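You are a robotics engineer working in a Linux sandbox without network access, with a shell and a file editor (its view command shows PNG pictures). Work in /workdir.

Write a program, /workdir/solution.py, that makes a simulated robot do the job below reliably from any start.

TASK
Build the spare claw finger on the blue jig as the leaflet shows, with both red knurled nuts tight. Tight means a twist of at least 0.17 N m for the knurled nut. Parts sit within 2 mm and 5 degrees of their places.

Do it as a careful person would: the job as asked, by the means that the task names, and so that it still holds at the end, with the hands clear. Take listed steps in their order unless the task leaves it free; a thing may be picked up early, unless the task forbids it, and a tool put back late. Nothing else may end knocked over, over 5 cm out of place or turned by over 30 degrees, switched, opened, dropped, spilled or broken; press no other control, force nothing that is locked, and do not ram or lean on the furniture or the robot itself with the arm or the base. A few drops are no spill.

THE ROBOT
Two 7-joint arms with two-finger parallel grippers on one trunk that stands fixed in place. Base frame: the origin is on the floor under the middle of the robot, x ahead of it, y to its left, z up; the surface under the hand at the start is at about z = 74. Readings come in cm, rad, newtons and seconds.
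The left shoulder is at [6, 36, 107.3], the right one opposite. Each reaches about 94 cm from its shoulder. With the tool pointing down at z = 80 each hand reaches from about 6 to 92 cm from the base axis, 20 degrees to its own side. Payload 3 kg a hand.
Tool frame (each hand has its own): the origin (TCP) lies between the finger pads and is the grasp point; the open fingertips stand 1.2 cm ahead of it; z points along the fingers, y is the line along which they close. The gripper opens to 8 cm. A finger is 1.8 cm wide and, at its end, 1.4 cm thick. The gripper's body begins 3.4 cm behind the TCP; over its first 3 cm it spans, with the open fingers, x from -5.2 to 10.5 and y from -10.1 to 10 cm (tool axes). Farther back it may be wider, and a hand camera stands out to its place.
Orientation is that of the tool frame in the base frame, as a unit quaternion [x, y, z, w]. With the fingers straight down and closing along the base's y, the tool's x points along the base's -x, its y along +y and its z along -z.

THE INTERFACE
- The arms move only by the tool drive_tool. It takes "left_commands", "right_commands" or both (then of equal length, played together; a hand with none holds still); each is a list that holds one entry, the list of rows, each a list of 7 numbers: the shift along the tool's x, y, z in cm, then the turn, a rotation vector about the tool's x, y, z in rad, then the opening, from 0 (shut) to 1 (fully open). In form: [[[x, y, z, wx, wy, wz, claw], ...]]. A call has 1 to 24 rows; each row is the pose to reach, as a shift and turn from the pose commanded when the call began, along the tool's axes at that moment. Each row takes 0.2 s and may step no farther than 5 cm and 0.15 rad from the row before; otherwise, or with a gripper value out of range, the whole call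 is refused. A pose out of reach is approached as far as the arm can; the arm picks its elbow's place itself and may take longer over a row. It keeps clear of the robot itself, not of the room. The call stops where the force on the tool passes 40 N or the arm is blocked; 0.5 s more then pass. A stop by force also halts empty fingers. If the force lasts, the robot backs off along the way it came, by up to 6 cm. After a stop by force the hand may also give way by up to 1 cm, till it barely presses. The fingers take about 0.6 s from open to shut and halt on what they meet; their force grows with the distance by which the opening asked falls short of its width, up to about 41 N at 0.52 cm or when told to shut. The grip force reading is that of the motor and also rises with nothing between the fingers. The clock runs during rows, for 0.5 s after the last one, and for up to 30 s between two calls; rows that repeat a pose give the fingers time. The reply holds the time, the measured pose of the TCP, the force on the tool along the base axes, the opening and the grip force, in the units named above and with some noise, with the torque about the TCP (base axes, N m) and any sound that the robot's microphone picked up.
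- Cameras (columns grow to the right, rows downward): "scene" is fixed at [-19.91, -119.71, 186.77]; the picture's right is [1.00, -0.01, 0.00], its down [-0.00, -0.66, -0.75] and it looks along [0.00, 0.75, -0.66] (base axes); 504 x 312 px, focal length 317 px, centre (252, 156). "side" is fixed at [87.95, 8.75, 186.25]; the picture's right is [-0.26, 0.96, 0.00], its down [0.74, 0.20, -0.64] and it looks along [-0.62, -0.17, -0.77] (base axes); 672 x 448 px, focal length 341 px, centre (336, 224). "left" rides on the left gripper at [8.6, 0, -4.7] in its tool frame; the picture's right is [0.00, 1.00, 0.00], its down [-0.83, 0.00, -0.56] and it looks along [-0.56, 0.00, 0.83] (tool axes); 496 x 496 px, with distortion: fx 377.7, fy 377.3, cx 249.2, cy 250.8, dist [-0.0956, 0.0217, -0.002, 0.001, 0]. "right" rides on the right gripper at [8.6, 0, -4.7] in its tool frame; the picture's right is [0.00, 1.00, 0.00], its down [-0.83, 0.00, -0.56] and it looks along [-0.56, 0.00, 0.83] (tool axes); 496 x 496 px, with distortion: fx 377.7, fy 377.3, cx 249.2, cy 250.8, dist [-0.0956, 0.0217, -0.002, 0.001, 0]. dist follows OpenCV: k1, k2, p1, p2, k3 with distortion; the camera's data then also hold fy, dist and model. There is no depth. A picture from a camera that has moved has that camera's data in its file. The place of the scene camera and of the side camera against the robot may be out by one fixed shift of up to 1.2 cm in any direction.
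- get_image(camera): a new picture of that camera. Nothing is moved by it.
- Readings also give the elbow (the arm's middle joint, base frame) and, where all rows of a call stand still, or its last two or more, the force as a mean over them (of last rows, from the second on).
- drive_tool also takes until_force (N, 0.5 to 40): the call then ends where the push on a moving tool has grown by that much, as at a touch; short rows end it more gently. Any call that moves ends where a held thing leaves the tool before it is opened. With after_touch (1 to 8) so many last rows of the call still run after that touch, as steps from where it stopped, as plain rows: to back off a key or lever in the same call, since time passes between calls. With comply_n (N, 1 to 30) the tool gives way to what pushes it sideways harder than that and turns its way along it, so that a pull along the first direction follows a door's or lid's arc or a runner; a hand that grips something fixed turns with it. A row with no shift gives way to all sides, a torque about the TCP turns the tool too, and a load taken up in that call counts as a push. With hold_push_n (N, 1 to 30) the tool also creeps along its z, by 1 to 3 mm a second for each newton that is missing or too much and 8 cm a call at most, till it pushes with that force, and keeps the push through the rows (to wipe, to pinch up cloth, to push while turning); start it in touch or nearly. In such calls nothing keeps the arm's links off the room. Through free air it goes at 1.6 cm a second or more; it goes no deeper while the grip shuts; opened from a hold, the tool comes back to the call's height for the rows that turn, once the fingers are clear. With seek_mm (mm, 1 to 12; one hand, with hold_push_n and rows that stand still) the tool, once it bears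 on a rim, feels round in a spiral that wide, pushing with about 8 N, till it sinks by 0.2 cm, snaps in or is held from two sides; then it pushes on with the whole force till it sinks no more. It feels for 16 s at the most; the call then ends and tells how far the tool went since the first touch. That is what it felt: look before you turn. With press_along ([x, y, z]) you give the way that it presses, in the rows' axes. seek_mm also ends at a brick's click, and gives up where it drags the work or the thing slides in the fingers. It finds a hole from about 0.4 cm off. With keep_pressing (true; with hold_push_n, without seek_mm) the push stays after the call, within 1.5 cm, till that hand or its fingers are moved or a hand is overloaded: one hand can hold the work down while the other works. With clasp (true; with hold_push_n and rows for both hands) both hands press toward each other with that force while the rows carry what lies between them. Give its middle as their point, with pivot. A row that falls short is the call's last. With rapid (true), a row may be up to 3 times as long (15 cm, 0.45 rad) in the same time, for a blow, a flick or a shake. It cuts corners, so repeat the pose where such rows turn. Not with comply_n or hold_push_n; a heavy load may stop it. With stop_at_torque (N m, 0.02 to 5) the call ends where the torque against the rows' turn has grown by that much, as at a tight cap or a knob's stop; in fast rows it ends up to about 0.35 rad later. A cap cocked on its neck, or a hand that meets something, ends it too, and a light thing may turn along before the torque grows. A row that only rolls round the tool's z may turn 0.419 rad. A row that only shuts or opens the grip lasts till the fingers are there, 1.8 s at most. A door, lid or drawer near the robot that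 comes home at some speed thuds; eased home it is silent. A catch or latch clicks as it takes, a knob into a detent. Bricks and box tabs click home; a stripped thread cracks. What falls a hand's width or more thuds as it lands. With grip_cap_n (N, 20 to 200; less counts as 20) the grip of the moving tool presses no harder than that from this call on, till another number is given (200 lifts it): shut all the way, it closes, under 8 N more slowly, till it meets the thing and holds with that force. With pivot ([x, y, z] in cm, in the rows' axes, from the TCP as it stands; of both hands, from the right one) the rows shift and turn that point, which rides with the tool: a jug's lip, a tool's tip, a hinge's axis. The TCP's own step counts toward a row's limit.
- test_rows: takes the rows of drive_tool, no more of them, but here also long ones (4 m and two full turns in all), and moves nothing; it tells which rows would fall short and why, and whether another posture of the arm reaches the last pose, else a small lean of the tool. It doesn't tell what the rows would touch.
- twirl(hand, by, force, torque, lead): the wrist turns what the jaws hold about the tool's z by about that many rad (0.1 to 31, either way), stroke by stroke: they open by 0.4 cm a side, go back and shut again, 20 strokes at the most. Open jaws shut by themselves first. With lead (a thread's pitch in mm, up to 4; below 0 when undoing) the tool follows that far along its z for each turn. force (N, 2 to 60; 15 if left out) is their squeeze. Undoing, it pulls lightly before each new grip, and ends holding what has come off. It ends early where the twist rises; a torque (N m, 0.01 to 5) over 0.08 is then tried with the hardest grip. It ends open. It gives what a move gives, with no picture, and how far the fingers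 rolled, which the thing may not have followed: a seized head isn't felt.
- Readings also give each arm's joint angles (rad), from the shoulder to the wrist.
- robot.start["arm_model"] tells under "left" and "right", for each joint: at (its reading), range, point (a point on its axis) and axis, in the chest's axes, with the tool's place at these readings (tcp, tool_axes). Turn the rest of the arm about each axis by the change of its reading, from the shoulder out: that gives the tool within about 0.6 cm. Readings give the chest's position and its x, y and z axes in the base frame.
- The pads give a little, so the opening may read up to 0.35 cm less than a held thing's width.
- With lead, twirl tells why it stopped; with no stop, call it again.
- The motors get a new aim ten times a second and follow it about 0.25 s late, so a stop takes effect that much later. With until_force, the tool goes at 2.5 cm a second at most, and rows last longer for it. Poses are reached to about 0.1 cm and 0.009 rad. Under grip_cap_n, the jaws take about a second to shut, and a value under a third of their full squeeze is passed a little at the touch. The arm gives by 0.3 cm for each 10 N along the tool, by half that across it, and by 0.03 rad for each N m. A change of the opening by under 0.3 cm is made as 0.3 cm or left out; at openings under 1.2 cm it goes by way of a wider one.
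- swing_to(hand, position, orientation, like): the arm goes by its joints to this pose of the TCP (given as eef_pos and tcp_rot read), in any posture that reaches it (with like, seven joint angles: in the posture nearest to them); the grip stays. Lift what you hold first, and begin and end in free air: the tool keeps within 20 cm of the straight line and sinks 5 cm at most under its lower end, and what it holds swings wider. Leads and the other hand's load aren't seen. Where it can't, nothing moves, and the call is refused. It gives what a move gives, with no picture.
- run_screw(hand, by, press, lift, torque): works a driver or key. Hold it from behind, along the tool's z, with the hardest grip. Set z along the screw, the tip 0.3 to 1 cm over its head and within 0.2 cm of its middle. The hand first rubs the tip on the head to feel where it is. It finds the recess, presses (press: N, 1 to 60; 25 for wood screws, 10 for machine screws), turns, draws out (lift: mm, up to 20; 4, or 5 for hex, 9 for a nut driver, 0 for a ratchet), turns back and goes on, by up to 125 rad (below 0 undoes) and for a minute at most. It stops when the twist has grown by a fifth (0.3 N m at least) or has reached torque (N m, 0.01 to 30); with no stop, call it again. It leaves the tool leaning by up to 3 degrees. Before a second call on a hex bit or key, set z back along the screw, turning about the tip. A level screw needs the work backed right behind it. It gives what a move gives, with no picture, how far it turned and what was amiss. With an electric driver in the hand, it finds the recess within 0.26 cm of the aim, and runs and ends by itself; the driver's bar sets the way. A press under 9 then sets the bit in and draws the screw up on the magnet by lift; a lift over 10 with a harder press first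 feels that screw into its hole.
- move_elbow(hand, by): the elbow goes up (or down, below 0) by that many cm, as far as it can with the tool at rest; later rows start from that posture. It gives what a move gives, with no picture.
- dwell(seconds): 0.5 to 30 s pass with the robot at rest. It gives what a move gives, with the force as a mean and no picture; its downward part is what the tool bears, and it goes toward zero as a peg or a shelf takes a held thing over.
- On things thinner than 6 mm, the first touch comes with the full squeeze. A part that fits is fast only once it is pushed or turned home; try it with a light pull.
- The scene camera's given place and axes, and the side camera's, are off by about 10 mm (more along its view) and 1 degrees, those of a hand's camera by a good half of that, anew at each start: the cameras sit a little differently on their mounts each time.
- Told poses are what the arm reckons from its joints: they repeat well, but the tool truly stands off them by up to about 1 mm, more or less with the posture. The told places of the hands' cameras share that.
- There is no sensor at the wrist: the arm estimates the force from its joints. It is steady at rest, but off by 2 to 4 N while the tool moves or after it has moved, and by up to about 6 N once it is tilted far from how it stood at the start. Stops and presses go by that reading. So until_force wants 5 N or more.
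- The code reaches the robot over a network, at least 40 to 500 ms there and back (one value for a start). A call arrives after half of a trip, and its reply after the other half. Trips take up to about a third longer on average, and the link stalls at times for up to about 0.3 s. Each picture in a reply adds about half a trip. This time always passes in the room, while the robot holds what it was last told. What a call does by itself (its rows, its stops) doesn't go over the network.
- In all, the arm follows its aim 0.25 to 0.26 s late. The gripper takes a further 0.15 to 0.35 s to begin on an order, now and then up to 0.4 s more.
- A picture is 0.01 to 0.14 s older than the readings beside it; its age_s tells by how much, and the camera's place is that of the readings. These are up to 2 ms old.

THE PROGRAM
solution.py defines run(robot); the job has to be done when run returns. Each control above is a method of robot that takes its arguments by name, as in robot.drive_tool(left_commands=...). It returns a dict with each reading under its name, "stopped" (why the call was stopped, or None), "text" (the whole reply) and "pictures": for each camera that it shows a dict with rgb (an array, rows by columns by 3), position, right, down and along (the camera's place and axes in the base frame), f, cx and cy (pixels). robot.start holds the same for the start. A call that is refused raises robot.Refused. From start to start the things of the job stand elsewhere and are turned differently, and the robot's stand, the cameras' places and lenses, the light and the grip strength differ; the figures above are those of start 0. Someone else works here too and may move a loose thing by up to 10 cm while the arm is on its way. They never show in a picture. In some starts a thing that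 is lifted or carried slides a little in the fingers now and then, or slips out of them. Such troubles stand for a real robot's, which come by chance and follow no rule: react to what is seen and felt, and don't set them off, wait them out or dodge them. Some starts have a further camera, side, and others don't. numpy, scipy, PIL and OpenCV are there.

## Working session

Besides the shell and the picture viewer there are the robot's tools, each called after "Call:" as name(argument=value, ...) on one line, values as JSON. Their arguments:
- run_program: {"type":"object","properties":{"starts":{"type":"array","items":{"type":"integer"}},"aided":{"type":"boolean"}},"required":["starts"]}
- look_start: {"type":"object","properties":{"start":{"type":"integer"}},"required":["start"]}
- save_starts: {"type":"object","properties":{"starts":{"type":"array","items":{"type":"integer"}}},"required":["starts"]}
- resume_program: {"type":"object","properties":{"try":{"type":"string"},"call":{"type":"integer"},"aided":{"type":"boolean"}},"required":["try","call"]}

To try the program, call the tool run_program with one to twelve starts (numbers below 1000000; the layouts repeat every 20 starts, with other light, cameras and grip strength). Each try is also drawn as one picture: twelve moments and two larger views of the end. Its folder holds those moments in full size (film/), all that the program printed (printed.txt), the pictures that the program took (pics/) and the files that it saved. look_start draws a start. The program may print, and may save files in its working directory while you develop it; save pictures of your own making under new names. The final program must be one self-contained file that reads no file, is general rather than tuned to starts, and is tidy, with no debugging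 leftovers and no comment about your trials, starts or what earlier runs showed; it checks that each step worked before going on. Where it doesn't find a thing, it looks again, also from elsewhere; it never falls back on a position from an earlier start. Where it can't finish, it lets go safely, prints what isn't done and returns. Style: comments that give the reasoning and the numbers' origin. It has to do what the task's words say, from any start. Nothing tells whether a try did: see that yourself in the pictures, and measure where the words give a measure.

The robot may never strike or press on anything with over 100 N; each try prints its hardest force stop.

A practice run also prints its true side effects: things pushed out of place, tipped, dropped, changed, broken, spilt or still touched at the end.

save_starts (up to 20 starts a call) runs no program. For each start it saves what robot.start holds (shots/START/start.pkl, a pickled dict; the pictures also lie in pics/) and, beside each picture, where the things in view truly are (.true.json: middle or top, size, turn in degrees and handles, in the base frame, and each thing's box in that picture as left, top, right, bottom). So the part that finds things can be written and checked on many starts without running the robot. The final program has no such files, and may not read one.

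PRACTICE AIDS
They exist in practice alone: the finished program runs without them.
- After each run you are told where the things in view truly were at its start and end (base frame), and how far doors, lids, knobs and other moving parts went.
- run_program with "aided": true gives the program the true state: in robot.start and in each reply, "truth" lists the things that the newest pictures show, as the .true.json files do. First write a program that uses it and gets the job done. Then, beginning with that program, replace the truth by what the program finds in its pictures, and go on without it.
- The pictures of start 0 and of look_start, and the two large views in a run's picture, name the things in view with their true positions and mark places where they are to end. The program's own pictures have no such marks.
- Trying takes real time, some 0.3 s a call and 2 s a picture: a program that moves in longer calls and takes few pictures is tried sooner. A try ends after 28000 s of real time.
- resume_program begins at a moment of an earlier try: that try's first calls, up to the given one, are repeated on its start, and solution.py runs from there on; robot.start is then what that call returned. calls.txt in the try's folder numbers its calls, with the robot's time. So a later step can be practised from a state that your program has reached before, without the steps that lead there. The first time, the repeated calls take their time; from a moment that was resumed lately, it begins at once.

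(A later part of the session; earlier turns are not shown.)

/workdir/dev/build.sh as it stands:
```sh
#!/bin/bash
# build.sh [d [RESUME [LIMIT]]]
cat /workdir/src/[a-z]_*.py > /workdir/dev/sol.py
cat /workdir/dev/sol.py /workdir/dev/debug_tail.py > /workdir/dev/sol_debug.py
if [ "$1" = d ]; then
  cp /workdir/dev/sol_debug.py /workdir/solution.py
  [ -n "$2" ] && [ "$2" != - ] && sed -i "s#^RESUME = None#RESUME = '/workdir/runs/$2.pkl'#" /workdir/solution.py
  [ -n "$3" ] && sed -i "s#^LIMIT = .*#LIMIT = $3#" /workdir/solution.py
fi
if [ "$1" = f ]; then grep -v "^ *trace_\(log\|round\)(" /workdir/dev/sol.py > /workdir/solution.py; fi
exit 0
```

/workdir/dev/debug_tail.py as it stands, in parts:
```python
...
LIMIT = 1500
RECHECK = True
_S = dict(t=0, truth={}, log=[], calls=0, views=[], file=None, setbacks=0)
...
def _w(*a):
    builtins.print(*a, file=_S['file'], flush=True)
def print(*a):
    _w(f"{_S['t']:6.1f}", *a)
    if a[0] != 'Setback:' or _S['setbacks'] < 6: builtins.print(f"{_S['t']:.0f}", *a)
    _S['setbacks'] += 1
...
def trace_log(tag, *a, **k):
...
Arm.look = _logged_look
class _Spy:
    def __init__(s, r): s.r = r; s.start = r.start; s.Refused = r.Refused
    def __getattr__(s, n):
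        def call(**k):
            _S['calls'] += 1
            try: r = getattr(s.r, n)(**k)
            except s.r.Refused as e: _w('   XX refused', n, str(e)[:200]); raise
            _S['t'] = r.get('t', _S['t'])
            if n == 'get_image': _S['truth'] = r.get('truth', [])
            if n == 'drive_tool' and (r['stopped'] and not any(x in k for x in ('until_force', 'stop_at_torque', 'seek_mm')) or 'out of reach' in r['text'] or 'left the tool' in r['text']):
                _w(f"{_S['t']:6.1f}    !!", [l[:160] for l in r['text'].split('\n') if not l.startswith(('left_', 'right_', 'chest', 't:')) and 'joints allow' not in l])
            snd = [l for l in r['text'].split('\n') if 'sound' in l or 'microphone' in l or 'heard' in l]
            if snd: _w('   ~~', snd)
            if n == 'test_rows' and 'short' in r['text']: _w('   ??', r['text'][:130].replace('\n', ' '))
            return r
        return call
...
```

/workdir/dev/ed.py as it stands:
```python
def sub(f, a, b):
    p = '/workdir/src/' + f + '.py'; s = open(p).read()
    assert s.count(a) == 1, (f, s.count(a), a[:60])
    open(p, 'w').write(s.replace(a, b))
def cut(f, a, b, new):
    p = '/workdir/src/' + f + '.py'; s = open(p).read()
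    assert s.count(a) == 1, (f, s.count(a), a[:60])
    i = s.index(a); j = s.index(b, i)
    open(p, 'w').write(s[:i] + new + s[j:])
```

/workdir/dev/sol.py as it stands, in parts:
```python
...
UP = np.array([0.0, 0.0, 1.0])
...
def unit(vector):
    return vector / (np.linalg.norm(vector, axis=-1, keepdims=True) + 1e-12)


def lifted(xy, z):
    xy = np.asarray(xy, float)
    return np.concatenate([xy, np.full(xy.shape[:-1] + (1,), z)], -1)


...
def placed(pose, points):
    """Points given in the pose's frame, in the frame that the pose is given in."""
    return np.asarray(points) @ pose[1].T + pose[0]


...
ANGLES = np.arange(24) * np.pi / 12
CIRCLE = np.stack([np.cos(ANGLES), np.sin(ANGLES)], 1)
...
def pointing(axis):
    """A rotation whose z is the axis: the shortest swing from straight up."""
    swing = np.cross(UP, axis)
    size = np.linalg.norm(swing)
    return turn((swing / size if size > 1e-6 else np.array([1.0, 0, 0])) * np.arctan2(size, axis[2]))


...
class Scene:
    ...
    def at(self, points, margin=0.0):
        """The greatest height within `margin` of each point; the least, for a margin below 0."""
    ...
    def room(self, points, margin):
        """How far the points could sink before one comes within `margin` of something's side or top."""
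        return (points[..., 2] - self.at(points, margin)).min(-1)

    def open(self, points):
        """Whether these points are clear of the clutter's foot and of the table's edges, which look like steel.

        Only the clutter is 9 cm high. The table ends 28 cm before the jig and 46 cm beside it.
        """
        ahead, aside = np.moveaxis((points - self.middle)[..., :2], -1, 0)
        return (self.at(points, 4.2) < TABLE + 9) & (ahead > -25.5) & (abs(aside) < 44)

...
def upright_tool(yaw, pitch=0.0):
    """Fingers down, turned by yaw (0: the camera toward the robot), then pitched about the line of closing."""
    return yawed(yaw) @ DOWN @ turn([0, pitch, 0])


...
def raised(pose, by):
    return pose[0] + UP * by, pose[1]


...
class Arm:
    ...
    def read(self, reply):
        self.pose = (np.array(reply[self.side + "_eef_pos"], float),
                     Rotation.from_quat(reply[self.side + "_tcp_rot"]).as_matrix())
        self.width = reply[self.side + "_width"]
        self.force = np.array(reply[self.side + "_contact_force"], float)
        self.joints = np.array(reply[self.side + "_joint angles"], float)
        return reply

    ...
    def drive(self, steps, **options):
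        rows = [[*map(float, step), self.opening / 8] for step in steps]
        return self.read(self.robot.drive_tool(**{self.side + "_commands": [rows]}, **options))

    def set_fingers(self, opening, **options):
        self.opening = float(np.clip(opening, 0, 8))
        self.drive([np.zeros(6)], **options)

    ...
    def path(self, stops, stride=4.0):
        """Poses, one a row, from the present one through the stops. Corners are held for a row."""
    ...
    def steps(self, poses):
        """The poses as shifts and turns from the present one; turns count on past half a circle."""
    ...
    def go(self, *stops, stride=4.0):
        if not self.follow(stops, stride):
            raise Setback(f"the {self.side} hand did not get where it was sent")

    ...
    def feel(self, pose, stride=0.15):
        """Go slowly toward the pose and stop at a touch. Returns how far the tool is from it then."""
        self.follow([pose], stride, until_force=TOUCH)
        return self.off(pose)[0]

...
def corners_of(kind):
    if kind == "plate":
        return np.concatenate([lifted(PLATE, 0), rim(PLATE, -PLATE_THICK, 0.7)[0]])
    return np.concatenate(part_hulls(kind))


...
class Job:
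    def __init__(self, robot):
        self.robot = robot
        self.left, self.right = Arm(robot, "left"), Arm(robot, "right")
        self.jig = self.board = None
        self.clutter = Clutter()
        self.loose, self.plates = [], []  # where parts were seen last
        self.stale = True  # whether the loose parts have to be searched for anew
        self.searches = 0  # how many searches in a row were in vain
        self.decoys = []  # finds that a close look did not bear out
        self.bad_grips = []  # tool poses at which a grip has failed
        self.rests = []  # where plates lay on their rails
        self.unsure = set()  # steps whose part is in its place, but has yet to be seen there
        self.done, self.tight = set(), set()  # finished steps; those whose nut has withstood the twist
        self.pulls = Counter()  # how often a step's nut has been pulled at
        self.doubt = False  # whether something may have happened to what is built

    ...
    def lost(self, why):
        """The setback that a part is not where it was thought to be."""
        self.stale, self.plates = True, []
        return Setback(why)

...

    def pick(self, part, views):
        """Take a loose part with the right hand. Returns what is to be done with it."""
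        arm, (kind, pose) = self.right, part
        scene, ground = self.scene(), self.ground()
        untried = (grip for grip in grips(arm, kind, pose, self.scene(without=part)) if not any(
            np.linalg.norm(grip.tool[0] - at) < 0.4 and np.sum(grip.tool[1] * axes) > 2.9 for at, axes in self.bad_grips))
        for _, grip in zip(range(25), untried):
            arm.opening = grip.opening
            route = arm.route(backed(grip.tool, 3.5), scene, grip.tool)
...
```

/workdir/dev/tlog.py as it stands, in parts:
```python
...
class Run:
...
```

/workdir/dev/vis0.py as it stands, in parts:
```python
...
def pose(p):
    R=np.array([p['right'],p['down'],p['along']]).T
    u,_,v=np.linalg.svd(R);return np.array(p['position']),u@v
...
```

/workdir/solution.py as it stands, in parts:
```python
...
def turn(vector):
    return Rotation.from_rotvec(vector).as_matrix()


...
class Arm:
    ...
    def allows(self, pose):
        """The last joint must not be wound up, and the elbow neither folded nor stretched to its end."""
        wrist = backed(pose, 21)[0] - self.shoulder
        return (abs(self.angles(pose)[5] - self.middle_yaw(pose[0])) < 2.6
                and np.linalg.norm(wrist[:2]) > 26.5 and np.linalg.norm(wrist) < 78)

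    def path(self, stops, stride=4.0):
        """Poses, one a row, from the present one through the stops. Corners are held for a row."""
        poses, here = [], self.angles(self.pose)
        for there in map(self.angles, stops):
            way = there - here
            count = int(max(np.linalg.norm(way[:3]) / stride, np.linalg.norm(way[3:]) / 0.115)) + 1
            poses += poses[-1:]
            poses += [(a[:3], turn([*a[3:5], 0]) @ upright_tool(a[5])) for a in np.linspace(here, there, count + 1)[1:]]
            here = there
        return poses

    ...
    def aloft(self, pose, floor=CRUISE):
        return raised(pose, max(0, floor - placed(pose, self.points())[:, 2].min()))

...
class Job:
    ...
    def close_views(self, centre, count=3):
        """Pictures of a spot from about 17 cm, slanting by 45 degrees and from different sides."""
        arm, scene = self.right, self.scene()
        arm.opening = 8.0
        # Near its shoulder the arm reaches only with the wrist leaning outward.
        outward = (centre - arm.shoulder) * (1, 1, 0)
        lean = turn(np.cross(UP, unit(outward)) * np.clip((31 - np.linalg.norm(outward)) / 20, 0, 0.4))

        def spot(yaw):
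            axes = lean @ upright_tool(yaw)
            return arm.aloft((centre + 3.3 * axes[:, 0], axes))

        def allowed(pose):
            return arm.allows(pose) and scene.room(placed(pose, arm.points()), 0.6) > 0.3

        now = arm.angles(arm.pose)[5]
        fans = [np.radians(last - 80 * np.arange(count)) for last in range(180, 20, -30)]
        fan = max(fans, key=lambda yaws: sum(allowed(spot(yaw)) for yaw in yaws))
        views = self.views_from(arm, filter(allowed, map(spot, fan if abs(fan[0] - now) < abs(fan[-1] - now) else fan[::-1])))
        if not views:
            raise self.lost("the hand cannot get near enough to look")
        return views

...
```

```bash
cd /workdir/runs; for s in 63 75 78 68 71 73 74 61 62 69; do echo -n "$s: "; grep twirl 028_start$s/log.txt | sed -E "s/.*twirl: ([0-9.]+) ([0-9.]+) .*rolled: ([0-9.]+)'(.*)/\2:\3\4/; s/, 'strokes: [0-9]+'//; s/, 'stopped: the twist at the wrist rose to the torque asked for'/*/; s/\] *//" | tr '\n' ' '; echo; done; echo; grep -v '??' 028_start75/log.txt | awk '$1>455 && $1<525' | cut -c1-170; echo; grep -v '??' 028_start78/log.txt | awk '($1>280 && $1<330) || ($1>430 && $1<460)' | cut -c1-260; echo; grep -v '??' 028_start71/log.txt | awk '$1>40 && $1<130' | cut -c1-330; grep -c swing 028_*/log.txt; tail -qn1 028_*/log.txt
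```

```text
63: 0.25:14.992 0.25:14.992 0.25:9.093 0.17:0.035* 0.25:14.992 0.25:14.992 0.25:9.093 0.17:0.035* 0.17:0.035* 
75: 0.25:14.992 0.25:14.992 0.25:5.428* 0.17:0.035* 0.25:14.992 0.25:14.992 0.25:5.236* 0.17:0.0* 0.17:0.0* 
78: 0.25:14.992 0.25:14.992 0.25:5.149* 0.17:0.035* 0.25:14.992 0.25:14.992 0.25:4.974* 0.17:0.017* 0.17:0.017* 
68: 0.25:14.992 0.25:14.992 0.25:4.974* 0.17:0.035* 0.25:14.992 0.25:14.992 0.25:5.515* 0.17:0.035* 0.17:0.035* 
71: 0.25:14.992 0.25:14.992 0.25:4.974* 0.17:0.035* 0.25:14.992 0.25:14.992 0.25:5.515* 0.17:0.035* 0.17:0.035* 
73: 0.25:14.992 0.25:14.992 0.25:5.864* 0.17:0.035* 0.25:14.992 0.25:14.992 0.25:5.236* 0.17:0.017* 0.17:0.035* 
74: 0.25:14.992 0.25:14.992 0.25:5.149* 0.17:0.035* 0.25:14.992 0.25:14.992 0.25:4.957* 0.17:0.017* 0.17:0.0* 
61: 0.25:14.992 0.25:14.992 0.25:5.428* 0.17:0.035* 0.25:14.992 0.25:14.992 0.25:5.672* 0.17:0.017* 0.17:0.017* 
62: 0.25:14.992 0.25:14.992 0.25:9.093 0.17:0.052* 0.25:14.992 0.25:14.992 0.25:9.093 0.17:0.017* 0.17:0.035* 
69: 0.25:14.992 0.25:14.992 0.25:5.864* 0.17:0.035* 0.25:14.992 0.25:14.992 0.25:9.093 0.17:0.0* 0.17:0.035* 

 458.9 locate: roller 0.90 [46.43  5.08 75.33] z[-0.02  0.42  0.91] x1 | TRUE [-0.03 -0.08 -0.03] y77 t25
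 458.9 grip: build it in 3.50 [46.42  5.33 75.87] z[ 0.02 -0.42 -0.91] x-87 
 465.2 last look: 0.88 [-0.01  0.   -0.  ] 
 471.9 at grip: 0.08 [0.04 0.06 0.03] 
 479.9 inspect: roller 0.88 [0.04 0.   0.64] [-0.12  0.   -0.04] [ 0.   11.39  0.  ] | TRUE [-0.03  0.08 -0.06] y163 t2
 479.9 jig: [ 0.03 -0.01] -0.06 False 
 485.4 touch: [0.08 0.01 0.19] [-0.5 -0.9 -0.2] 
 492.5 touch: [0.01 0.04 0.19] [ 1.3 -0.1 -1.4] 
 493.7 inspect: roller 0.94 [-0.08  0.    0.61] [ 0. -0.  0.] [-0.  0.  0.] | TRUE [ 0.17  0.09 -0.05] y163 t11
 493.7 jig: [0. 0.] -0.06 False 
 499.0 touch: [0.01 0.01 0.16] [0.7 0.6 0.2] 
 506.0 touch: [0.02 0.01 0.16] [-0.6  0.5  0.5] 
 507.2 inspect: roller 0.94 [-0.08  0.    0.61] [-0. -0. -0.] [-0.  0.  0.] | TRUE [0.16 0.03 0.03] y163 t11
 507.2 jig: [-0.    0.02] -0.02 False 
 513.5 touch: [0.01 0.05 0.17] [ 0.1 -0.3  0.2] 
 520.6 touch: [0.04 0.03 0.18] [ 1.4 -0.3 -0.4] 
 520.6 Setback: the roller does not go in
 520.6 == call 326 done 5 [] [-0.  -0.4 -0.3  2.7 -0.2  0.8 -1.8] [-0.1  1.   0.9  1.7 -0.7  1.  -2.1]

 294.3 locate: spacer 0.82 [ 54.54 -25.68  76.1 ] z[-0. -0.  1.] x-0 | TRUE [ 0.06 -0.02 -0.  ] y-73 t0
 294.3 grip: build it in 2.60 [ 54.54 -25.68  76.7 ] z[ 0.  0. -1.] x-77 
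 300.3 last look: 0.65 [-0.02 -0.01 -0.  ] 
 307.2 at grip: 0.07 [ 0.06  0.03 -0.01] 
 315.3    !! ['stopped in row 13 (right hand): the held thing left the tool; the commanded pose is now the measured one']
 315.3 Setback: the right hand did not get where it was sent
 315.3 == call 175 done 3 [] [-0.1 -0.4 -0.2  2.7 -0.1  0.8 -1.8] [-0.4  0.9  1.1  2.1 -1.   0.9 -1.7]
 327.8 swing: right [ 0.1  -0.44 -0.02  2.78 -0.01  0.8  -1.48] (np.float64(0.05564601982273468), np.float64(0.0034646213473234796)) 
 433.6 jig: [0.02 0.02] -0.17 False 
 433.6 sits: spacer 0.63 [ 0.04  0.01 -0.05] 3.72 | TRUE [ 0.07 -0.01  0.01] y-12 t0
 433.6 == call 236 done 4 [] [-0.  -0.4 -0.3  2.7 -0.2  0.8 -1.7] [ 0.2  0.5  0.4  2.1 -0.3  0.6 -0.9]
 449.7 locate: spacer 0.90 [ 66.15 -24.35  75.  ] z[ 0. -0.  1.] x0 | TRUE [ 0.05 -0.05  0.  ] y-14 t0
 449.7 grip: build it in 2.60 [ 66.15 -24.35  75.6 ] z[-0.  0. -1.] x117 
 456.4 last look: 0.00 [-0. -0. -0.] 
 456.4 Setback: the spacer has been moved
 456.4 == call 248 done 4 [] [-0.  -0.4 -0.3  2.7 -0.2  0.8 -1.7] [ 0.3  0.6 -0.1  2.   0.1  0.6  1.2]

  50.0 survey: nut [ 54.63 -17.11  75.87] nut [ 53.69 -12.79  75.92] roller [ 49.32 -16.89  75.28] bushing [ 63.79 -21.07  76.43] spacer [ 55.92 -25.44  76.1 ] spacer [ 61.23 -32.52  75.02] bolt [67.92 -6.26 74.81] bolt [51.04 -7.31 74.37] {} 
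  71.2 locate: bolt 0.27 [67.89 -5.95 74.69] z[-0.04 -0.99  0.11] x-2 | TRUE [ 8.41 -1.45 -0.29] y-112 t93
  71.2 Setback: the bolt is not where it was seen
  71.2 == call 52 done 0 [] [-0.6 -0.4  0.3  2.7  0.2  0.8 -2. ] [-0.2  1.   0.8  1.4 -0.8  1.  -2.3]
  84.3 survey: nut [ 54.65 -17.11  75.87] nut [ 53.7  -12.79  75.93] roller [ 49.33 -16.91  75.31] bushing [ 63.79 -21.08  76.42] spacer [ 55.92 -25.44  76.09] spacer [ 61.24 -32.52  75.01] bolt [51.03 -7.37 74.36] bolt [76.71 -7.49 74.39] {} 
 104.4 locate: bolt 0.54 [76.27 -7.36 74.4 ] z[-0.96  0.28 -0.05] x84 | TRUE [ 0.03 -0.04 -0.  ] y-112 t93
 104.4 grip: pass it over 1.90 [76.65 -7.47 75.33] z[ 0.05 -0.01 -1.  ] x-16 
 109.6 last look: 0.50 [-0.04  0.01  0.03] 
 114.2 at grip: 0.06 [-0.05  0.02 -0.04] 
 121.6 slide: -0.23 
 121.6 inspect: bolt 0.54 [-0.46  0.    0.83] [ 0.23  0.   -0.01] [-23.99  -0.     0.68] | TRUE [ 0.15  0.02 -0.05] y-152 t44
028_start61/log.txt:1
028_start62/log.txt:1
028_start63/log.txt:3
028_start68/log.txt:3
028_start69/log.txt:0
028_start71/log.txt:2
028_start73/log.txt:3
028_start74/log.txt:0
028_start75/log.txt:3
028_start78/log.txt:4
cpu 55 MB 198
cpu 54 MB 198
cpu 60 MB 198
cpu 57 MB 199
cpu 61 MB 199
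cpu 67 MB 200
cpu 51 MB 194
cpu 45 MB 199
cpu 65 MB 201
cpu 81 MB 198
```

View /workdir/runs/028_start78/film.png

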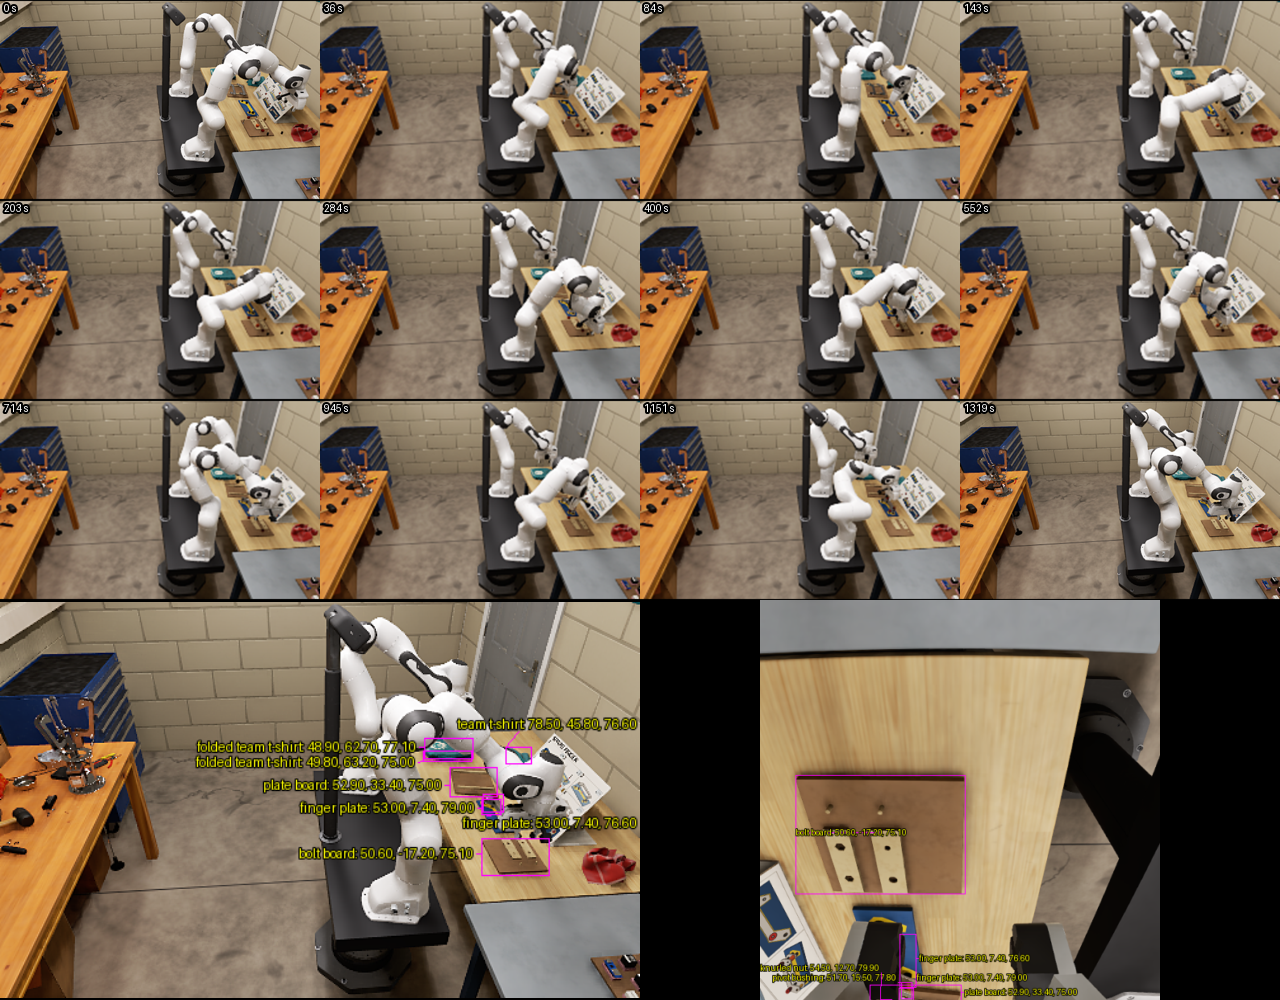

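```bash
cd /workdir; rm -rf src_028; cp -r src src_028; cd dev; python3 - <<'E'
from ed import *
sub('i_job', '''        else:
            self.bad_grips = []
            raise self.lost(f"the fingers cannot get at the {kind}")
''', '''        else:
            self.bad_grips = []
            self.drag(part)
            raise self.lost(f"the fingers cannot get at the {kind}")
''')
sub('i_job', '''    def pick(self, part, views):''', '''    def drag(self, part):
        """Draw a part 4 cm toward the open under the shut fingertips, which grip better than the table does."""
        arm, scene, corners = self.right, self.scene(without=part), placed(part[1], corners_of(part[0]))
        top = corners[corners[:, 2] > corners[:, 2].max() - 0.1].mean(0)
        arm.set_fingers(0)
        points, stages = arm.points(), np.linspace(0, 4, 9)[:, None, None]
        # Of ways that are alike in how open they end, chance picks one, so that a second try differs.
        ways = sorted(self.dice.permutation(lifted(CIRCLE, 0)), key=lambda way: float(
            sum(scene.at(top + 4 * way, margin) for margin in (1.5, 3.5)) + 0.3 * (way[0] > 0)))
        ways = [way for way in ways if scene.room(corners + stages * way, -0.2).min() > -0.25]
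        for aside, way, yaw in product(((0, 0), (0.4, 0), (-0.4, 0), (0, 1), (0, -1)), ways, self.dice.permutation(ANGLES)):
            axes = upright_tool(yaw)
            tool = top - axes @ (*aside, 1.2), axes
            route = (scene.room(placed(tool, points) + stages * way, 0.2).min() > 0.05
                     and arm.route(raised(tool, 1.5), self.scene(), (tool[0] + 4 * way, axes)))
            if route:
                arm.go(*route)
                arm.feel(raised(tool, -0.4), 0.1)
                trace_log("drag", aside, way, np.degrees(yaw), arm.pose[0] - tool[0])
                # Aiming 0.15 below the touch gives a push of about 5 N.
                pressing = raised(arm.pose, -0.15)
                arm.go(pressing, (pressing[0] + 4 * way, axes), stride=0.25)
                return

    def pick(self, part, views):''')
sub('i_job', '''        self.doubt = False  #''', '''        self.dice = np.random.default_rng(0)
        self.doubt = False  #''')
s = open('debug_tail.py').read()
s = s.replace("RECHECK = True", "RECHECK = False\nSTRESS = 0")
s = s.replace("class _Spy:", '''_follow = Arm.follow
def _stress_follow(self, stops, stride=4.0, **options):
    if STRESS and self.kind and not options and stride == 4.0:
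        rng = _S.setdefault('rng', np.random.default_rng(int(abs(self.joints.sum()) * 1e4)))
        poses = self.path(stops, stride)
        if len(poses) > 6 and _S.get('drops', 0) < STRESS and rng.random() < 0.3:
            _S['drops'] = _S.get('drops', 0) + 1
            poses = poses[:int(len(poses) * rng.uniform(0.5, 1.0))]
            for first in range(0, len(poses), 24): self.drive(self.steps(poses[first:first + 24]))
            _w(f"{_S['t']:6.1f} STRESS drop", self.kind, self.side, self.pose[0])
            self.set_fingers(self.width + 0.8); self.set_fingers(0)
            return False
    return _follow(self, stops, stride, **options)
Arm.follow = _stress_follow
class _Spy:''')
s = s.replace("_S['setbacks'] < 6", "_S['setbacks'] < 0")
open('debug_tail.py', 'w').write(s)
E
cat > tmc2.py <<'E'
from tlog import *
import time
r = Run('024_start55')
cases = '''bushing -2.14 -13.09 .79 .78 .62 0; bushing 1.01 -27.9 1.9 .85 -.53 0; bolt 6.28 4.51 .49 .52 .85 -.05; bushing 6.9 6.53 .79 -.84 -.55 0; spacer 3.27 11.89 .6 1 0 0; spacer 4.39 -12.84 .6 -.89 .45 0; nut 5.77 7.85 .72 0 0 -1; nut -8.7 -13.77 1.33 -.6 .67 -.45; nut -1.42 2.49 1.79 0 0 -1; spacer 5.65 4.87 .6 -.64 .77 0; nut 6.54 9.61 .72 0 0 -1; bolt -.81 -8.2 1.56 .43 .9 -.05; nut 3.79 -3.2 2.39 -.59 -.67 -.45; bolt 6.49 -14.79 .43 .06 -1 -.05; bolt -2.48 -7.19 1.51 .92 .4 -.05; nut -3.19 -8.93 2.39 -.51 .73 -.45; roller -2.47 -3.43 2.16 1 .05 0; bushing 3.18 -13.43 .79 .87 -.5 0; nut -1.69 .49 2.39 .81 -.38 -.45; nut -1.99 -3.01 1.79 0 0 -1; spacer -1.47 -.93 1.67 .82 .57 0; bolt -5.05 0 .43 0 1 -.05'''
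import sol
class Done(Exception): pass
def fake_go(self, *stops, **k): raise Done(stops[-1])
Arm.go = fake_go; Arm.reaches = lambda s, st: True
def sf(self, o): self.opening = self.width = o
Arm.set_fingers = sf
for c in cases.split(';'):
    kind, *v = c.split(); v = np.array(v, float)
    job = r.job(76); job.dice = np.random.default_rng(0)
    job.done = set(range(dict(bolt=1, spacer=4, roller=5, bushing=6, nut=8)[kind]))
    part = kind, (placed(job.jig, v[:3]), pointing(unit(v[3:]))); job.loose = [part]
    t = time.time()
    try: job.drag(part); print(c, 'NONE', round(time.time() - t, 1), np.linalg.norm(part[1][0] + UP*22 - job.right.shoulder).round(1))
    except Done as d: print(c, 'ok', round(time.time() - t, 1))
E
./build.sh; python3 tmc2.py
```

```text
bushing -2.14 -13.09 .79 .78 .62 0 ok 0.2
 bushing 1.01 -27.9 1.9 .85 -.53 0 ok 0.2
 bolt 6.28 4.51 .49 .52 .85 -.05 ok 0.1
 bushing 6.9 6.53 .79 -.84 -.55 0 ok 0.2
 spacer 3.27 11.89 .6 1 0 0 ok 26.7
 spacer 4.39 -12.84 .6 -.89 .45 0 ok 0.1
 nut 5.77 7.85 .72 0 0 -1 ok 0.1
 nut -8.7 -13.77 1.33 -.6 .67 -.45 ok 0.1
 nut -1.42 2.49 1.79 0 0 -1 ok 0.1
 spacer 5.65 4.87 .6 -.64 .77 0 ok 0.1
 nut 6.54 9.61 .72 0 0 -1 NONE 54.6 79.8
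 bolt -.81 -8.2 1.56 .43 .9 -.05 ok 0.2
 nut 3.79 -3.2 2.39 -.59 -.67 -.45 ok 0.2
 bolt 6.49 -14.79 .43 .06 -1 -.05 ok 0.1
 bolt -2.48 -7.19 1.51 .92 .4 -.05 ok 0.1
 nut -3.19 -8.93 2.39 -.51 .73 -.45 ok 0.2
 roller -2.47 -3.43 2.16 1 .05 0 ok 0.2
 bushing 3.18 -13.43 .79 .87 -.5 0 ok 0.2
 nut -1.69 .49 2.39 .81 -.38 -.45 ok 0.2
 nut -1.99 -3.01 1.79 0 0 -1 ok 0.2
 spacer -1.47 -.93 1.67 .82 .57 0 ok 0.2
 bolt -5.05 0 .43 0 1 -.05 ok 0.4
```

```bash
cd /workdir/dev; python3 - <<'E'
from ed import *
cut('i_job', '        # Near its shoulder the arm reaches only', '        def spot(yaw)', '\n')
sub('i_job', 'axes = lean @ upright_tool(yaw)\n            return arm.aloft((centre', 'axes = arm.leaning(centre) @ upright_tool(yaw)\n            return arm.aloft((centre')
sub('g_arm', '''    def path(self, stops''', '''    def leaning(self, position):
        """The lean that an upright tool needs to reach there: wrist outward near the shoulder, inward far from it."""
        outward = (position - self.shoulder) * (1, 1, 0)
        distance = np.linalg.norm(outward)
        return turn(np.cross(UP, unit(outward)) * np.clip((np.clip(distance, 31, 75) - distance) / 20, -0.4, 0.4))

    def path(self, stops''')
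sub('i_job', '''            axes = upright_tool(yaw)
            tool = top - axes @ (*aside, 1.2), axes
            route = (scene.room(placed(tool, points) + stages * way, 0.2).min() > 0.05
                     and arm.route(raised(tool, 1.5), self.scene(), (tool[0] + 4 * way, axes)))
''', '''            axes = arm.leaning(top) @ upright_tool(yaw)
            tool = top - axes @ (*aside, 1.2), axes
            route = (arm.allows(tool) and scene.room(placed(tool, points) + stages * way, 0.2).min() > 0.05
                     and arm.route(raised(tool, 1.5), scene, (tool[0] + 4 * way, axes)))
''')
E
./build.sh; python3 tmc2.py | awk '{print $1,$8,$9}' | tr '\n' ';'; ./build.sh d - 4000; sed -i 's/^STRESS = 0/STRESS = 6/' ../solution.py
```

```text
bushing ok 0.1;bushing ok 0.1;bolt ok 0.1;bushing ok 0.1;spacer ok 0.4;spacer ok 0.1;nut ok 0.1;nut ok 0.1;nut ok 0.1;spacer ok 0.1;nut ok 0.2;bolt ok 0.1;nut ok 0.1;bolt ok 0.1;bolt ok 0.1;nut ok 0.1;roller ok 0.1;bushing ok 0.1;nut ok 0.1;nut ok 0.1;spacer ok 0.1;bolt ok 0.4;
```

Call:
run_program(starts=[80,82,84,85,86,87,90,92], aided=true)

```text
start 80: the program ran to its end; ended at 1601 s after 1068 calls; force stops 0; side effects: none; picture: runs/029_start80/film.png
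truly, at the start (base frame, cm): hex bolt middle [47.9, -23.3, 77.1], turned 118.0 degrees; finger plate middle [45.5, 21.9, 76.3], turned -77.0 degrees; black spacer middle [58.8, -39.5, 75.0], turned -78.0 degrees; hex bolt middle [59.1, -22.3, 77.1], turned -26.0 degrees; finger plate middle [53.7, 23.8, 76.3], turned -77.0 degrees; black spacer middle [45.4, -36.3, 76.1], turned 80.0 degrees; pivot bushing middle [61.9, -28.1, 74.8], turned 90.0 degrees; grip roller middle [48.2, -31.7, 76.4], turned -8.0 degrees; knurled nut middle [41.8, -23.3, 75.8], turned -43.0 degrees; knurled nut middle [49.7, -17.5, 75.1], turned -14.0 degrees; finger jig middle [53.5, -3.0, 75.2], turned -90.0 degrees; bolt board middle [50.5, -27.5, 75.1], turned -90.0 degrees; claw finger leaflet middle [78.2, -2.5, 87.3], turned -78.0 degrees; plate board middle [49.8, 22.5, 75.0], turned -77.0 degrees
truly, at the end (base frame, cm): hex bolt middle [54.3, -10.6, 78.0], turned 144.0 degrees; finger plate middle [53.0, -2.6, 79.0], turned -90.0 degrees; black spacer middle [54.5, 2.7, 77.8], turned -63.0 degrees; hex bolt middle [54.5, 2.7, 78.0], turned -37.0 degrees; finger plate middle [53.0, -2.6, 76.6], turned -90.0 degrees; black spacer middle [54.3, -10.6, 77.8], turned 83.0 degrees; pivot bushing middle [51.7, 5.5, 77.8], turned -46.0 degrees; grip roller middle [51.9, -9.9, 77.8], turned 171.0 degrees; knurled nut middle [54.3, -10.6, 79.9], turned -68.0 degrees; knurled nut middle [54.5, 2.7, 79.9], turned -82.0 degrees; folded team t-shirt middle [48.9, 52.7, 77.1], turned -89.0 degrees; plate board middle [49.8, 22.5, 75.0], turned -77.0 degrees; folded team t-shirt middle [49.8, 53.2, 75.0], turned -91.0 degrees; bolt board middle [50.5, -27.5, 75.1], turned -90.0 degrees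; team t-shirt middle [78.5, 35.8, 76.6], its own corners (two of the hem, then the upper outer ends) [[84.0, 38.1, 74.6], [81.4, 33.5, 74.2], [77.6, 39.2, 74.1], [78.6, 21.2, 74.7]], the middle of its top edge [74.5, 32.0, 74.2], 20% lying open
1601 The finger is built and both nuts are tight.

start 82: the program ran to its end; ended at 1796 s after 973 calls; force stops 1, the hardest at 40 N; side effects: none; picture: runs/029_start82/film.png
truly, at the start (base frame, cm): hex bolt middle [48.2, -15.8, 77.1], turned -9.0 degrees; finger plate middle [46.4, 38.4, 76.3], turned -82.0 degrees; hex bolt middle [58.2, -8.2, 77.1], turned -118.0 degrees; finger plate middle [54.7, 39.6, 76.3], turned -82.0 degrees; black spacer middle [60.8, -24.8, 75.0], turned -168.0 degrees; pivot bushing middle [59.4, -16.2, 76.5], turned -76.0 degrees; grip roller middle [50.2, -0.9, 75.1], turned -177.0 degrees; knurled nut middle [61.9, -2.6, 75.0], turned 83.0 degrees; bolt board middle [55.5, -12.5, 75.1], turned -90.0 degrees; finger jig middle [58.5, 12.0, 75.2], turned -90.0 degrees; plate board middle [50.7, 38.6, 75.0], turned -82.0 degrees; towel middle [86.2, -21.3, 76.4], its own corners [[91.3, -22.2, 74.1], [94.1, -14.0, 76.4], [90.7, -14.7, 76.6], [75.8, -27.6, 74.1]], 22% lying open
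truly, at the end (base frame, cm): hex bolt middle [59.5, 17.7, 78.0], turned -154.0 degrees; finger plate middle [58.0, 12.4, 76.6], turned -90.0 degrees; black spacer middle [59.3, 4.4, 77.8], turned 135.0 degrees; hex bolt middle [59.3, 4.4, 78.0], turned -156.0 degrees; finger plate middle [58.0, 12.4, 79.0], turned -90.0 degrees; black spacer middle [59.5, 17.7, 77.8], turned -52.0 degrees; pivot bushing middle [56.7, 20.5, 77.8], turned -67.0 degrees; grip roller middle [56.9, 5.1, 77.8], turned 132.0 degrees; knurled nut middle [59.5, 17.7, 79.9], turned -173.0 degrees; knurled nut middle [59.3, 4.4, 79.9], turned 31.0 degrees; plate board middle [50.7, 38.6, 75.0], turned -82.0 degrees; folded team t-shirt middle [54.0, 67.7, 77.1], turned -89.0 degrees; folded team t-shirt middle [54.8, 68.2, 75.0], turned -91.0 degrees; bolt board middle [55.5, -12.5, 75.1], turned -90.0 degrees
1796 The finger is built and both nuts are tight.

start 84: the program ran to its end; ended at 1214 s after 771 calls; force stops 0; side effects: none; picture: runs/029_start84/film.png
truly, at the start (base frame, cm): hex bolt middle [44.0, -17.0, 74.4], turned -82.0 degrees; finger plate middle [50.4, 31.0, 76.3], turned -107.0 degrees; black spacer middle [65.8, -30.8, 75.0], turned 21.0 degrees; hex bolt middle [52.1, -16.6, 77.1], turned 12.0 degrees; finger plate middle [58.4, 28.5, 76.3], turned -107.0 degrees; black spacer middle [55.7, -34.2, 75.0], turned -118.0 degrees; pivot bushing middle [65.7, -15.5, 75.2], turned -101.0 degrees; grip roller middle [47.8, -26.6, 76.4], turned -180.0 degrees; knurled nut middle [58.0, -24.2, 75.9], turned 82.0 degrees; knurled nut middle [52.1, -24.7, 75.8], turned 103.0 degrees; bolt board middle [55.5, -22.5, 75.1], turned -90.0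 degrees; plate board middle [54.4, 29.3, 75.0], turned -107.0 degrees; finger jig middle [58.5, 2.0, 75.2], turned -90.0 degrees; claw finger leaflet middle [85.3, 1.3, 87.3], turned -83.0 degrees
truly, at the end (base frame, cm): hex bolt middle [59.5, 7.7, 78.0], turned 93.0 degrees; finger plate middle [50.4, 31.0, 76.3], turned -107.0 degrees; hex bolt middle [59.3, -5.6, 78.0], turned 33.0 degrees; finger plate middle [49.4, 6.3, 74.2], turned -95.0 degrees; black spacer middle [55.7, -34.2, 75.0], turned -118.0 degrees; pivot bushing middle [65.7, -15.5, 75.2], turned -101.0 degrees; grip roller middle [47.8, -26.6, 76.4], turned -180.0 degrees; knurled nut middle [58.0, -24.2, 75.9], turned 82.0 degrees; knurled nut middle [52.1, -24.7, 75.8], turned 103.0 degrees; folded team t-shirt middle [53.9, 57.7, 77.1], turned -89.0 degrees; plate board middle [54.4, 29.3, 75.0], turned -107.0 degrees; folded team t-shirt middle [54.8, 58.2, 75.0], turned -91.0 degrees; bolt board middle [55.5, -22.5, 75.1], turned -90.0 degrees
1214 Not done: plate, spacer, spacer, roller, bushing, plate, nut, nut

start 85: the program ran to its end; ended at 1589 s after 703 calls; force stops 0; side effects: none; picture: runs/029_start85/film.png
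truly, at the start (base frame, cm): hex bolt middle [60.2, -6.1, 76.0], turned -50.0 degrees; finger plate middle [48.4, 46.9, 76.3], turned -113.0 degrees; black spacer middle [57.3, -16.1, 76.1], turned 78.0 degrees; hex bolt middle [61.2, 3.6, 74.4], turned -23.0 degrees; finger plate middle [56.1, 43.7, 76.3], turned -113.0 degrees; grip roller middle [54.0, -9.3, 76.5], turned -158.0 degrees; claw finger leaflet middle [80.0, 18.1, 87.3], turned -80.0 degrees; finger jig middle [53.5, 17.0, 75.2], turned -90.0 degrees; plate board middle [52.2, 44.9, 75.0], turned -113.0 degrees; towel middle [81.2, -16.3, 76.4], its own corners [[86.3, -17.2, 74.1], [89.1, -9.0, 76.4], [85.7, -9.7, 76.6], [70.8, -22.6, 74.1]], 22% lying open; bolt board middle [50.5, -7.5, 75.1], turned -90.0 degrees; team t-shirt middle [78.5, 55.8, 76.6], its own corners (two of the hem, then the upper outer ends) [[84.0, 58.1, 74.6], [81.4, 53.4, 74.2], [77.6, 59.2, 74.1], [78.7, 41.2, 74.7]], the middle of its top edge [74.5, 52.0, 74.2], 20% lying open
truly, at the end (base frame, cm): hex bolt middle [54.3, 9.4, 78.0], turned -37.0 degrees; finger plate middle [53.0, 17.4, 76.6], turned -90.0 degrees; black spacer middle [54.3, 9.4, 77.8], turned 98.0 degrees; hex bolt middle [54.5, 22.7, 78.0], turned 145.0 degrees; finger plate middle [53.0, 17.4, 79.0], turned -90.0 degrees; black spacer middle [54.5, 22.7, 77.8], turned 77.0 degrees; pivot bushing middle [51.7, 25.5, 77.8], turned 97.0 degrees; grip roller middle [51.9, 10.1, 77.8], turned 11.0 degrees; knurled nut middle [54.3, 9.4, 79.9], turned 66.0 degrees; knurled nut middle [54.5, 22.7, 79.9], turned 20.0 degrees; folded team t-shirt middle [49.0, 72.7, 77.1], turned -89.0 degrees; plate board middle [52.2, 44.9, 75.0], turned -113.0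 degrees; folded team t-shirt middle [49.8, 73.2, 75.0], turned -91.0 degrees; bolt board middle [50.5, -7.5, 75.1], turned -90.0 degrees; team t-shirt middle [78.5, 55.8, 76.6], its own corners (two of the hem, then the upper outer ends) [[84.0, 58.1, 74.6], [81.4, 53.4, 74.2], [77.6, 59.2, 74.1], [78.7, 41.2, 74.7]], the middle of its top edge [74.5, 52.0, 74.2], 20% lying open
1589 The finger is built and both nuts are tight.

start 86: the program ran to its end; ended at 1013 s after 695 calls; force stops 0; side effects: none; picture: runs/029_start86/film.png
truly, at the start (base frame, cm): hex bolt middle [59.3, -17.4, 77.1], turned 40.0 degrees; finger plate middle [47.4, 30.9, 76.3], turned -112.0 degrees; black spacer middle [62.5, -31.1, 75.0], turned 132.0 degrees; hex bolt middle [56.5, -13.6, 77.1], turned 143.0 degrees; finger plate middle [55.2, 27.8, 76.3], turned -112.0 degrees; pivot bushing middle [54.1, -26.9, 76.5], turned -19.0 degrees; grip roller middle [53.0, -17.8, 76.5], turned -131.0 degrees; knurled nut middle [44.7, -22.5, 75.8], turned -90.0 degrees; bolt board middle [50.5, -22.5, 75.1], turned -90.0 degrees; finger jig middle [53.5, 2.0, 75.2], turned -90.0 degrees; towel middle [81.2, -31.3, 76.4], its own corners [[86.4, -32.1, 74.1], [89.2, -24.0, 76.4], [85.7, -24.7, 76.6], [70.8, -37.6, 74.1]], 22% lying open; plate board middle [51.2, 28.9, 75.0], turned -112.0 degrees; claw finger leaflet middle [83.1, 0.8, 87.3], turned -100.0 degrees
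truly, at the end (base frame, cm): hex bolt middle [54.5, 7.7, 78.0], turned 90.0 degrees; finger plate middle [47.4, 30.9, 76.3], turned -112.0 degrees; black spacer middle [62.5, -31.1, 75.0], turned 132.0 degrees; hex bolt middle [54.3, -5.6, 78.0], turned 154.0 degrees; finger plate middle [45.8, 9.6, 74.2], turned -93.0 degrees; black spacer middle [42.1, -33.1, 75.0], turned -94.0 degrees; pivot bushing middle [54.1, -26.9, 76.5], turned -19.0 degrees; grip roller middle [53.0, -17.8, 76.5], turned -131.0 degrees; knurled nut middle [44.7, -16.9, 75.8], turned -90.0 degrees; knurled nut middle [44.7, -22.5, 75.8], turned -90.0 degrees; folded team t-shirt middle [48.9, 57.7, 77.1], turned -89.0 degrees; plate board middle [51.2, 28.9, 75.0], turned -112.0 degrees; folded team t-shirt middle [49.8, 58.2, 75.0], turned -91.0 degrees; bolt board middle [50.5, -22.5, 75.1], turned -90.0 degrees; team t-shirt middle [78.5, 40.8, 76.6], its own corners (two of the hem, then the upper outer ends) [[84.0, 43.1, 74.6], [81.4, 38.5, 74.2], [77.6, 44.2, 74.1], [78.6, 26.2, 74.7]], the middle of its top edge [74.5, 37.0, 74.2], 20% lying open
1013 Not done: plate, spacer, spacer, roller, bushing, plate, nut, nut

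start 87: the program ran to its end; ended at 1257 s after 904 calls; force stops 0; side effects: none; picture: runs/029_start87/film.png
truly, at the start (base frame, cm): hex bolt middle [48.5, -2.8, 76.0], turned 17.0 degrees; finger plate middle [41.9, 36.9, 76.3], turned -67.0 degrees; black spacer middle [61.2, -26.3, 75.0], turned -146.0 degrees; hex bolt middle [47.2, -10.3, 77.1], turned -101.0 degrees; finger plate middle [49.6, 40.3, 76.3], turned -67.0 degrees; black spacer middle [45.2, -25.2, 75.0], turned -52.0 degrees; pivot bushing middle [61.9, -12.5, 74.8], turned 84.0 degrees; grip roller middle [41.6, -10.8, 76.4], turned -162.0 degrees; knurled nut middle [43.0, -15.5, 75.8], turned -59.0 degrees; knurled nut middle [41.1, -3.5, 75.1], turned 85.0 degrees; finger jig middle [53.5, 12.0, 75.2], turned -90.0 degrees; bolt board middle [50.2, -12.6, 75.1], turned -95.0 degrees; plate board middle [46.0, 38.3, 75.0], turned -67.0 degrees; claw finger leaflet middle [86.6, 11.2, 87.3], turned -84.0 degrees; towel middle [81.2, -21.3, 76.4], its own corners [[86.3, -22.1, 74.1], [89.2, -14.0, 76.4], [85.7, -14.7, 76.6], [70.8, -27.6, 74.1]], 22% lying open
truly, at the end (base frame, cm): hex bolt middle [54.5, 17.7, 78.0], turned 30.0 degrees; finger plate middle [41.9, 36.9, 76.3], turned -67.0 degrees; black spacer middle [54.3, 4.4, 77.8], turned -142.0 degrees; hex bolt middle [54.3, 4.4, 78.0], turned -90.0 degrees; finger plate middle [53.0, 12.5, 76.6], turned -90.0 degrees; black spacer middle [52.9, 10.0, 76.0], turned -55.0 degrees; pivot bushing middle [61.9, -12.5, 74.8], turned 84.0 degrees; grip roller middle [41.6, -10.8, 76.4], turned -162.0 degrees; knurled nut middle [43.0, -15.5, 75.8], turned -59.0 degrees; knurled nut middle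 [41.1, -3.5, 75.1], turned 85.0 degrees; folded team t-shirt middle [48.9, 67.7, 77.1], turned -89.0 degrees; plate board middle [46.0, 38.3, 75.0], turned -67.0 degrees; folded team t-shirt middle [49.8, 68.2, 75.0], turned -91.0 degrees; bolt board middle [50.2, -12.6, 75.1], turned -95.0 degrees; team t-shirt middle [78.5, 50.8, 76.6], its own corners (two of the hem, then the upper outer ends) [[84.0, 53.1, 74.6], [81.4, 48.5, 74.2], [77.6, 54.2, 74.1], [78.6, 36.2, 74.7]], the middle of its top edge [74.5, 47.0, 74.2], 20% lying open
1257 Not done: spacer, roller, bushing, plate, nut, nut

start 90: the program ran to its end; ended at 2112 s after 1072 calls; force stops 0; side effects: none; picture: runs/029_start90/film.png
truly, at the start (base frame, cm): hex bolt middle [58.5, -17.4, 77.1], turned -166.0 degrees; finger plate middle [54.4, 33.6, 76.3], turned -68.0 degrees; black spacer middle [53.0, -27.3, 75.0], turned -107.0 degrees; hex bolt middle [64.7, -19.0, 77.1], turned -56.0 degrees; finger plate middle [62.2, 36.8, 76.3], turned -68.0 degrees; black spacer middle [52.8, -31.9, 75.0], turned -152.0 degrees; pivot bushing middle [44.7, -13.7, 74.8], turned 92.0 degrees; grip roller middle [44.6, -18.5, 75.1], turned 91.0 degrees; knurled nut middle [47.8, -4.9, 74.7], turned -126.0 degrees; knurled nut middle [50.2, -17.3, 75.8], turned -92.0 degrees; bolt board middle [56.0, -17.6, 75.1], turned -92.0 degrees; finger jig middle [58.5, 7.0, 75.2], turned -90.0 degrees; plate board middle [58.5, 34.8, 75.0], turned -68.0 degrees; towel middle [86.2, -26.3, 76.4], its own corners [[91.3, -27.1, 74.1], [94.2, -19.0, 76.4], [90.7, -19.7, 76.6], [75.8, -32.6, 74.1]], 22% lying open
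truly, at the end (base frame, cm): finger plate middle [58.0, 7.4, 76.6], turned -90.0 degrees; black spacer middle [59.5, 12.7, 77.8], turned 167.0 degrees; finger plate middle [58.0, 7.4, 79.0], turned -90.0 degrees; black spacer middle [59.3, -0.6, 77.8], turned -152.0 degrees; pivot bushing middle [56.7, 15.5, 77.8], turned 79.0 degrees; grip roller middle [56.9, 0.1, 77.8], turned 15.0 degrees; knurled nut middle [59.5, 12.7, 79.9], turned -89.0 degrees; knurled nut middle [59.3, -0.6, 79.9], turned 130.0 degrees; folded team t-shirt middle [53.9, 62.7, 77.1], turned -89.0 degrees; folded team t-shirt middle [54.8, 63.2, 75.0], turned -91.0 degrees; plate board middle [58.5, 34.8, 75.0], turned -68.0 degrees; bolt board middle [56.0, -17.6, 75.1], turned -92.0 degrees
2112 The finger is built and both nuts are tight.

start 92: the program ran to its end; ended at 2059 s after 1004 calls; force stops 0; side effects: none; picture: runs/029_start92/film.png
truly, at the start (base frame, cm): hex bolt middle [47.1, -13.4, 77.1], turned 174.0 degrees; finger plate middle [45.7, 32.4, 76.3], turned -86.0 degrees; black spacer middle [64.2, -23.5, 75.0], turned 127.0 degrees; hex bolt middle [48.2, -18.3, 77.1], turned -59.0 degrees; finger plate middle [54.1, 33.0, 76.3], turned -86.0 degrees; black spacer middle [48.1, -30.6, 75.0], turned -139.0 degrees; pivot bushing middle [53.8, -7.4, 74.8], turned 103.0 degrees; grip roller middle [56.8, -21.5, 76.4], turned -174.0 degrees; knurled nut middle [42.2, -15.5, 75.8], turned 41.0 degrees; knurled nut middle [52.7, -21.4, 75.8], turned 33.0 degrees; bolt board middle [50.5, -17.5, 75.1], turned -90.0 degrees; plate board middle [50.1, 32.3, 75.0], turned -86.0 degrees; finger jig middle [53.5, 7.0, 75.2], turned -90.0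 degrees; claw finger leaflet middle [84.4, 7.7, 87.3], turned -99.0 degrees; towel middle [81.2, -26.3, 76.4], its own corners [[86.3, -27.1, 74.1], [89.2, -19.0, 76.4], [85.7, -19.7, 76.6], [70.8, -32.6, 74.1]], 22% lying open; team t-shirt middle [78.5, 45.8, 76.6], its own corners (two of the hem, then the upper outer ends) [[84.0, 48.1, 74.6], [81.4, 43.5, 74.2], [77.6, 49.2, 74.1], [78.6, 31.2, 74.7]], the middle of its top edge [74.5, 42.0, 74.2], 20% lying open
truly, at the end (base frame, cm): hex bolt middle [54.3, -0.6, 78.0], turned 143.0 degrees; finger plate middle [53.0, 7.4, 79.0], turned -90.0 degrees; black spacer middle [54.3, -0.6, 77.8], turned 135.0 degrees; hex bolt middle [54.5, 12.7, 78.0], turned -96.0 degrees; finger plate middle [53.0, 7.4, 76.6], turned -90.0 degrees; black spacer middle [54.5, 12.7, 77.8], turned -138.0 degrees; pivot bushing middle [51.7, 15.5, 77.8], turned -23.0 degrees; grip roller middle [51.9, 0.1, 77.8], turned -27.0 degrees; knurled nut middle [54.3, -0.6, 79.9], turned 23.0 degrees; knurled nut middle [54.5, 12.7, 79.9], turned 123.0 degrees; folded team t-shirt middle [48.9, 62.7, 77.1], turned -89.0 degrees; plate board middle [50.2, 32.3, 75.0], turned -86.0 degrees; folded team t-shirt middle [49.8, 63.2, 75.0], turned -91.0 degrees; bolt board middle [50.5, -17.5, 75.1], turned -90.0 degrees; team t-shirt middle [78.5, 45.8, 76.6], its own corners (two of the hem, then the upper outer ends) [[84.0, 48.1, 74.6], [81.4, 43.5, 74.2], [77.6, 49.2, 74.1], [78.6, 31.2, 74.7]], the middle of its top edge [74.5, 42.0, 74.2], 20% lying open
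2059 The finger is built and both nuts are tight.
```

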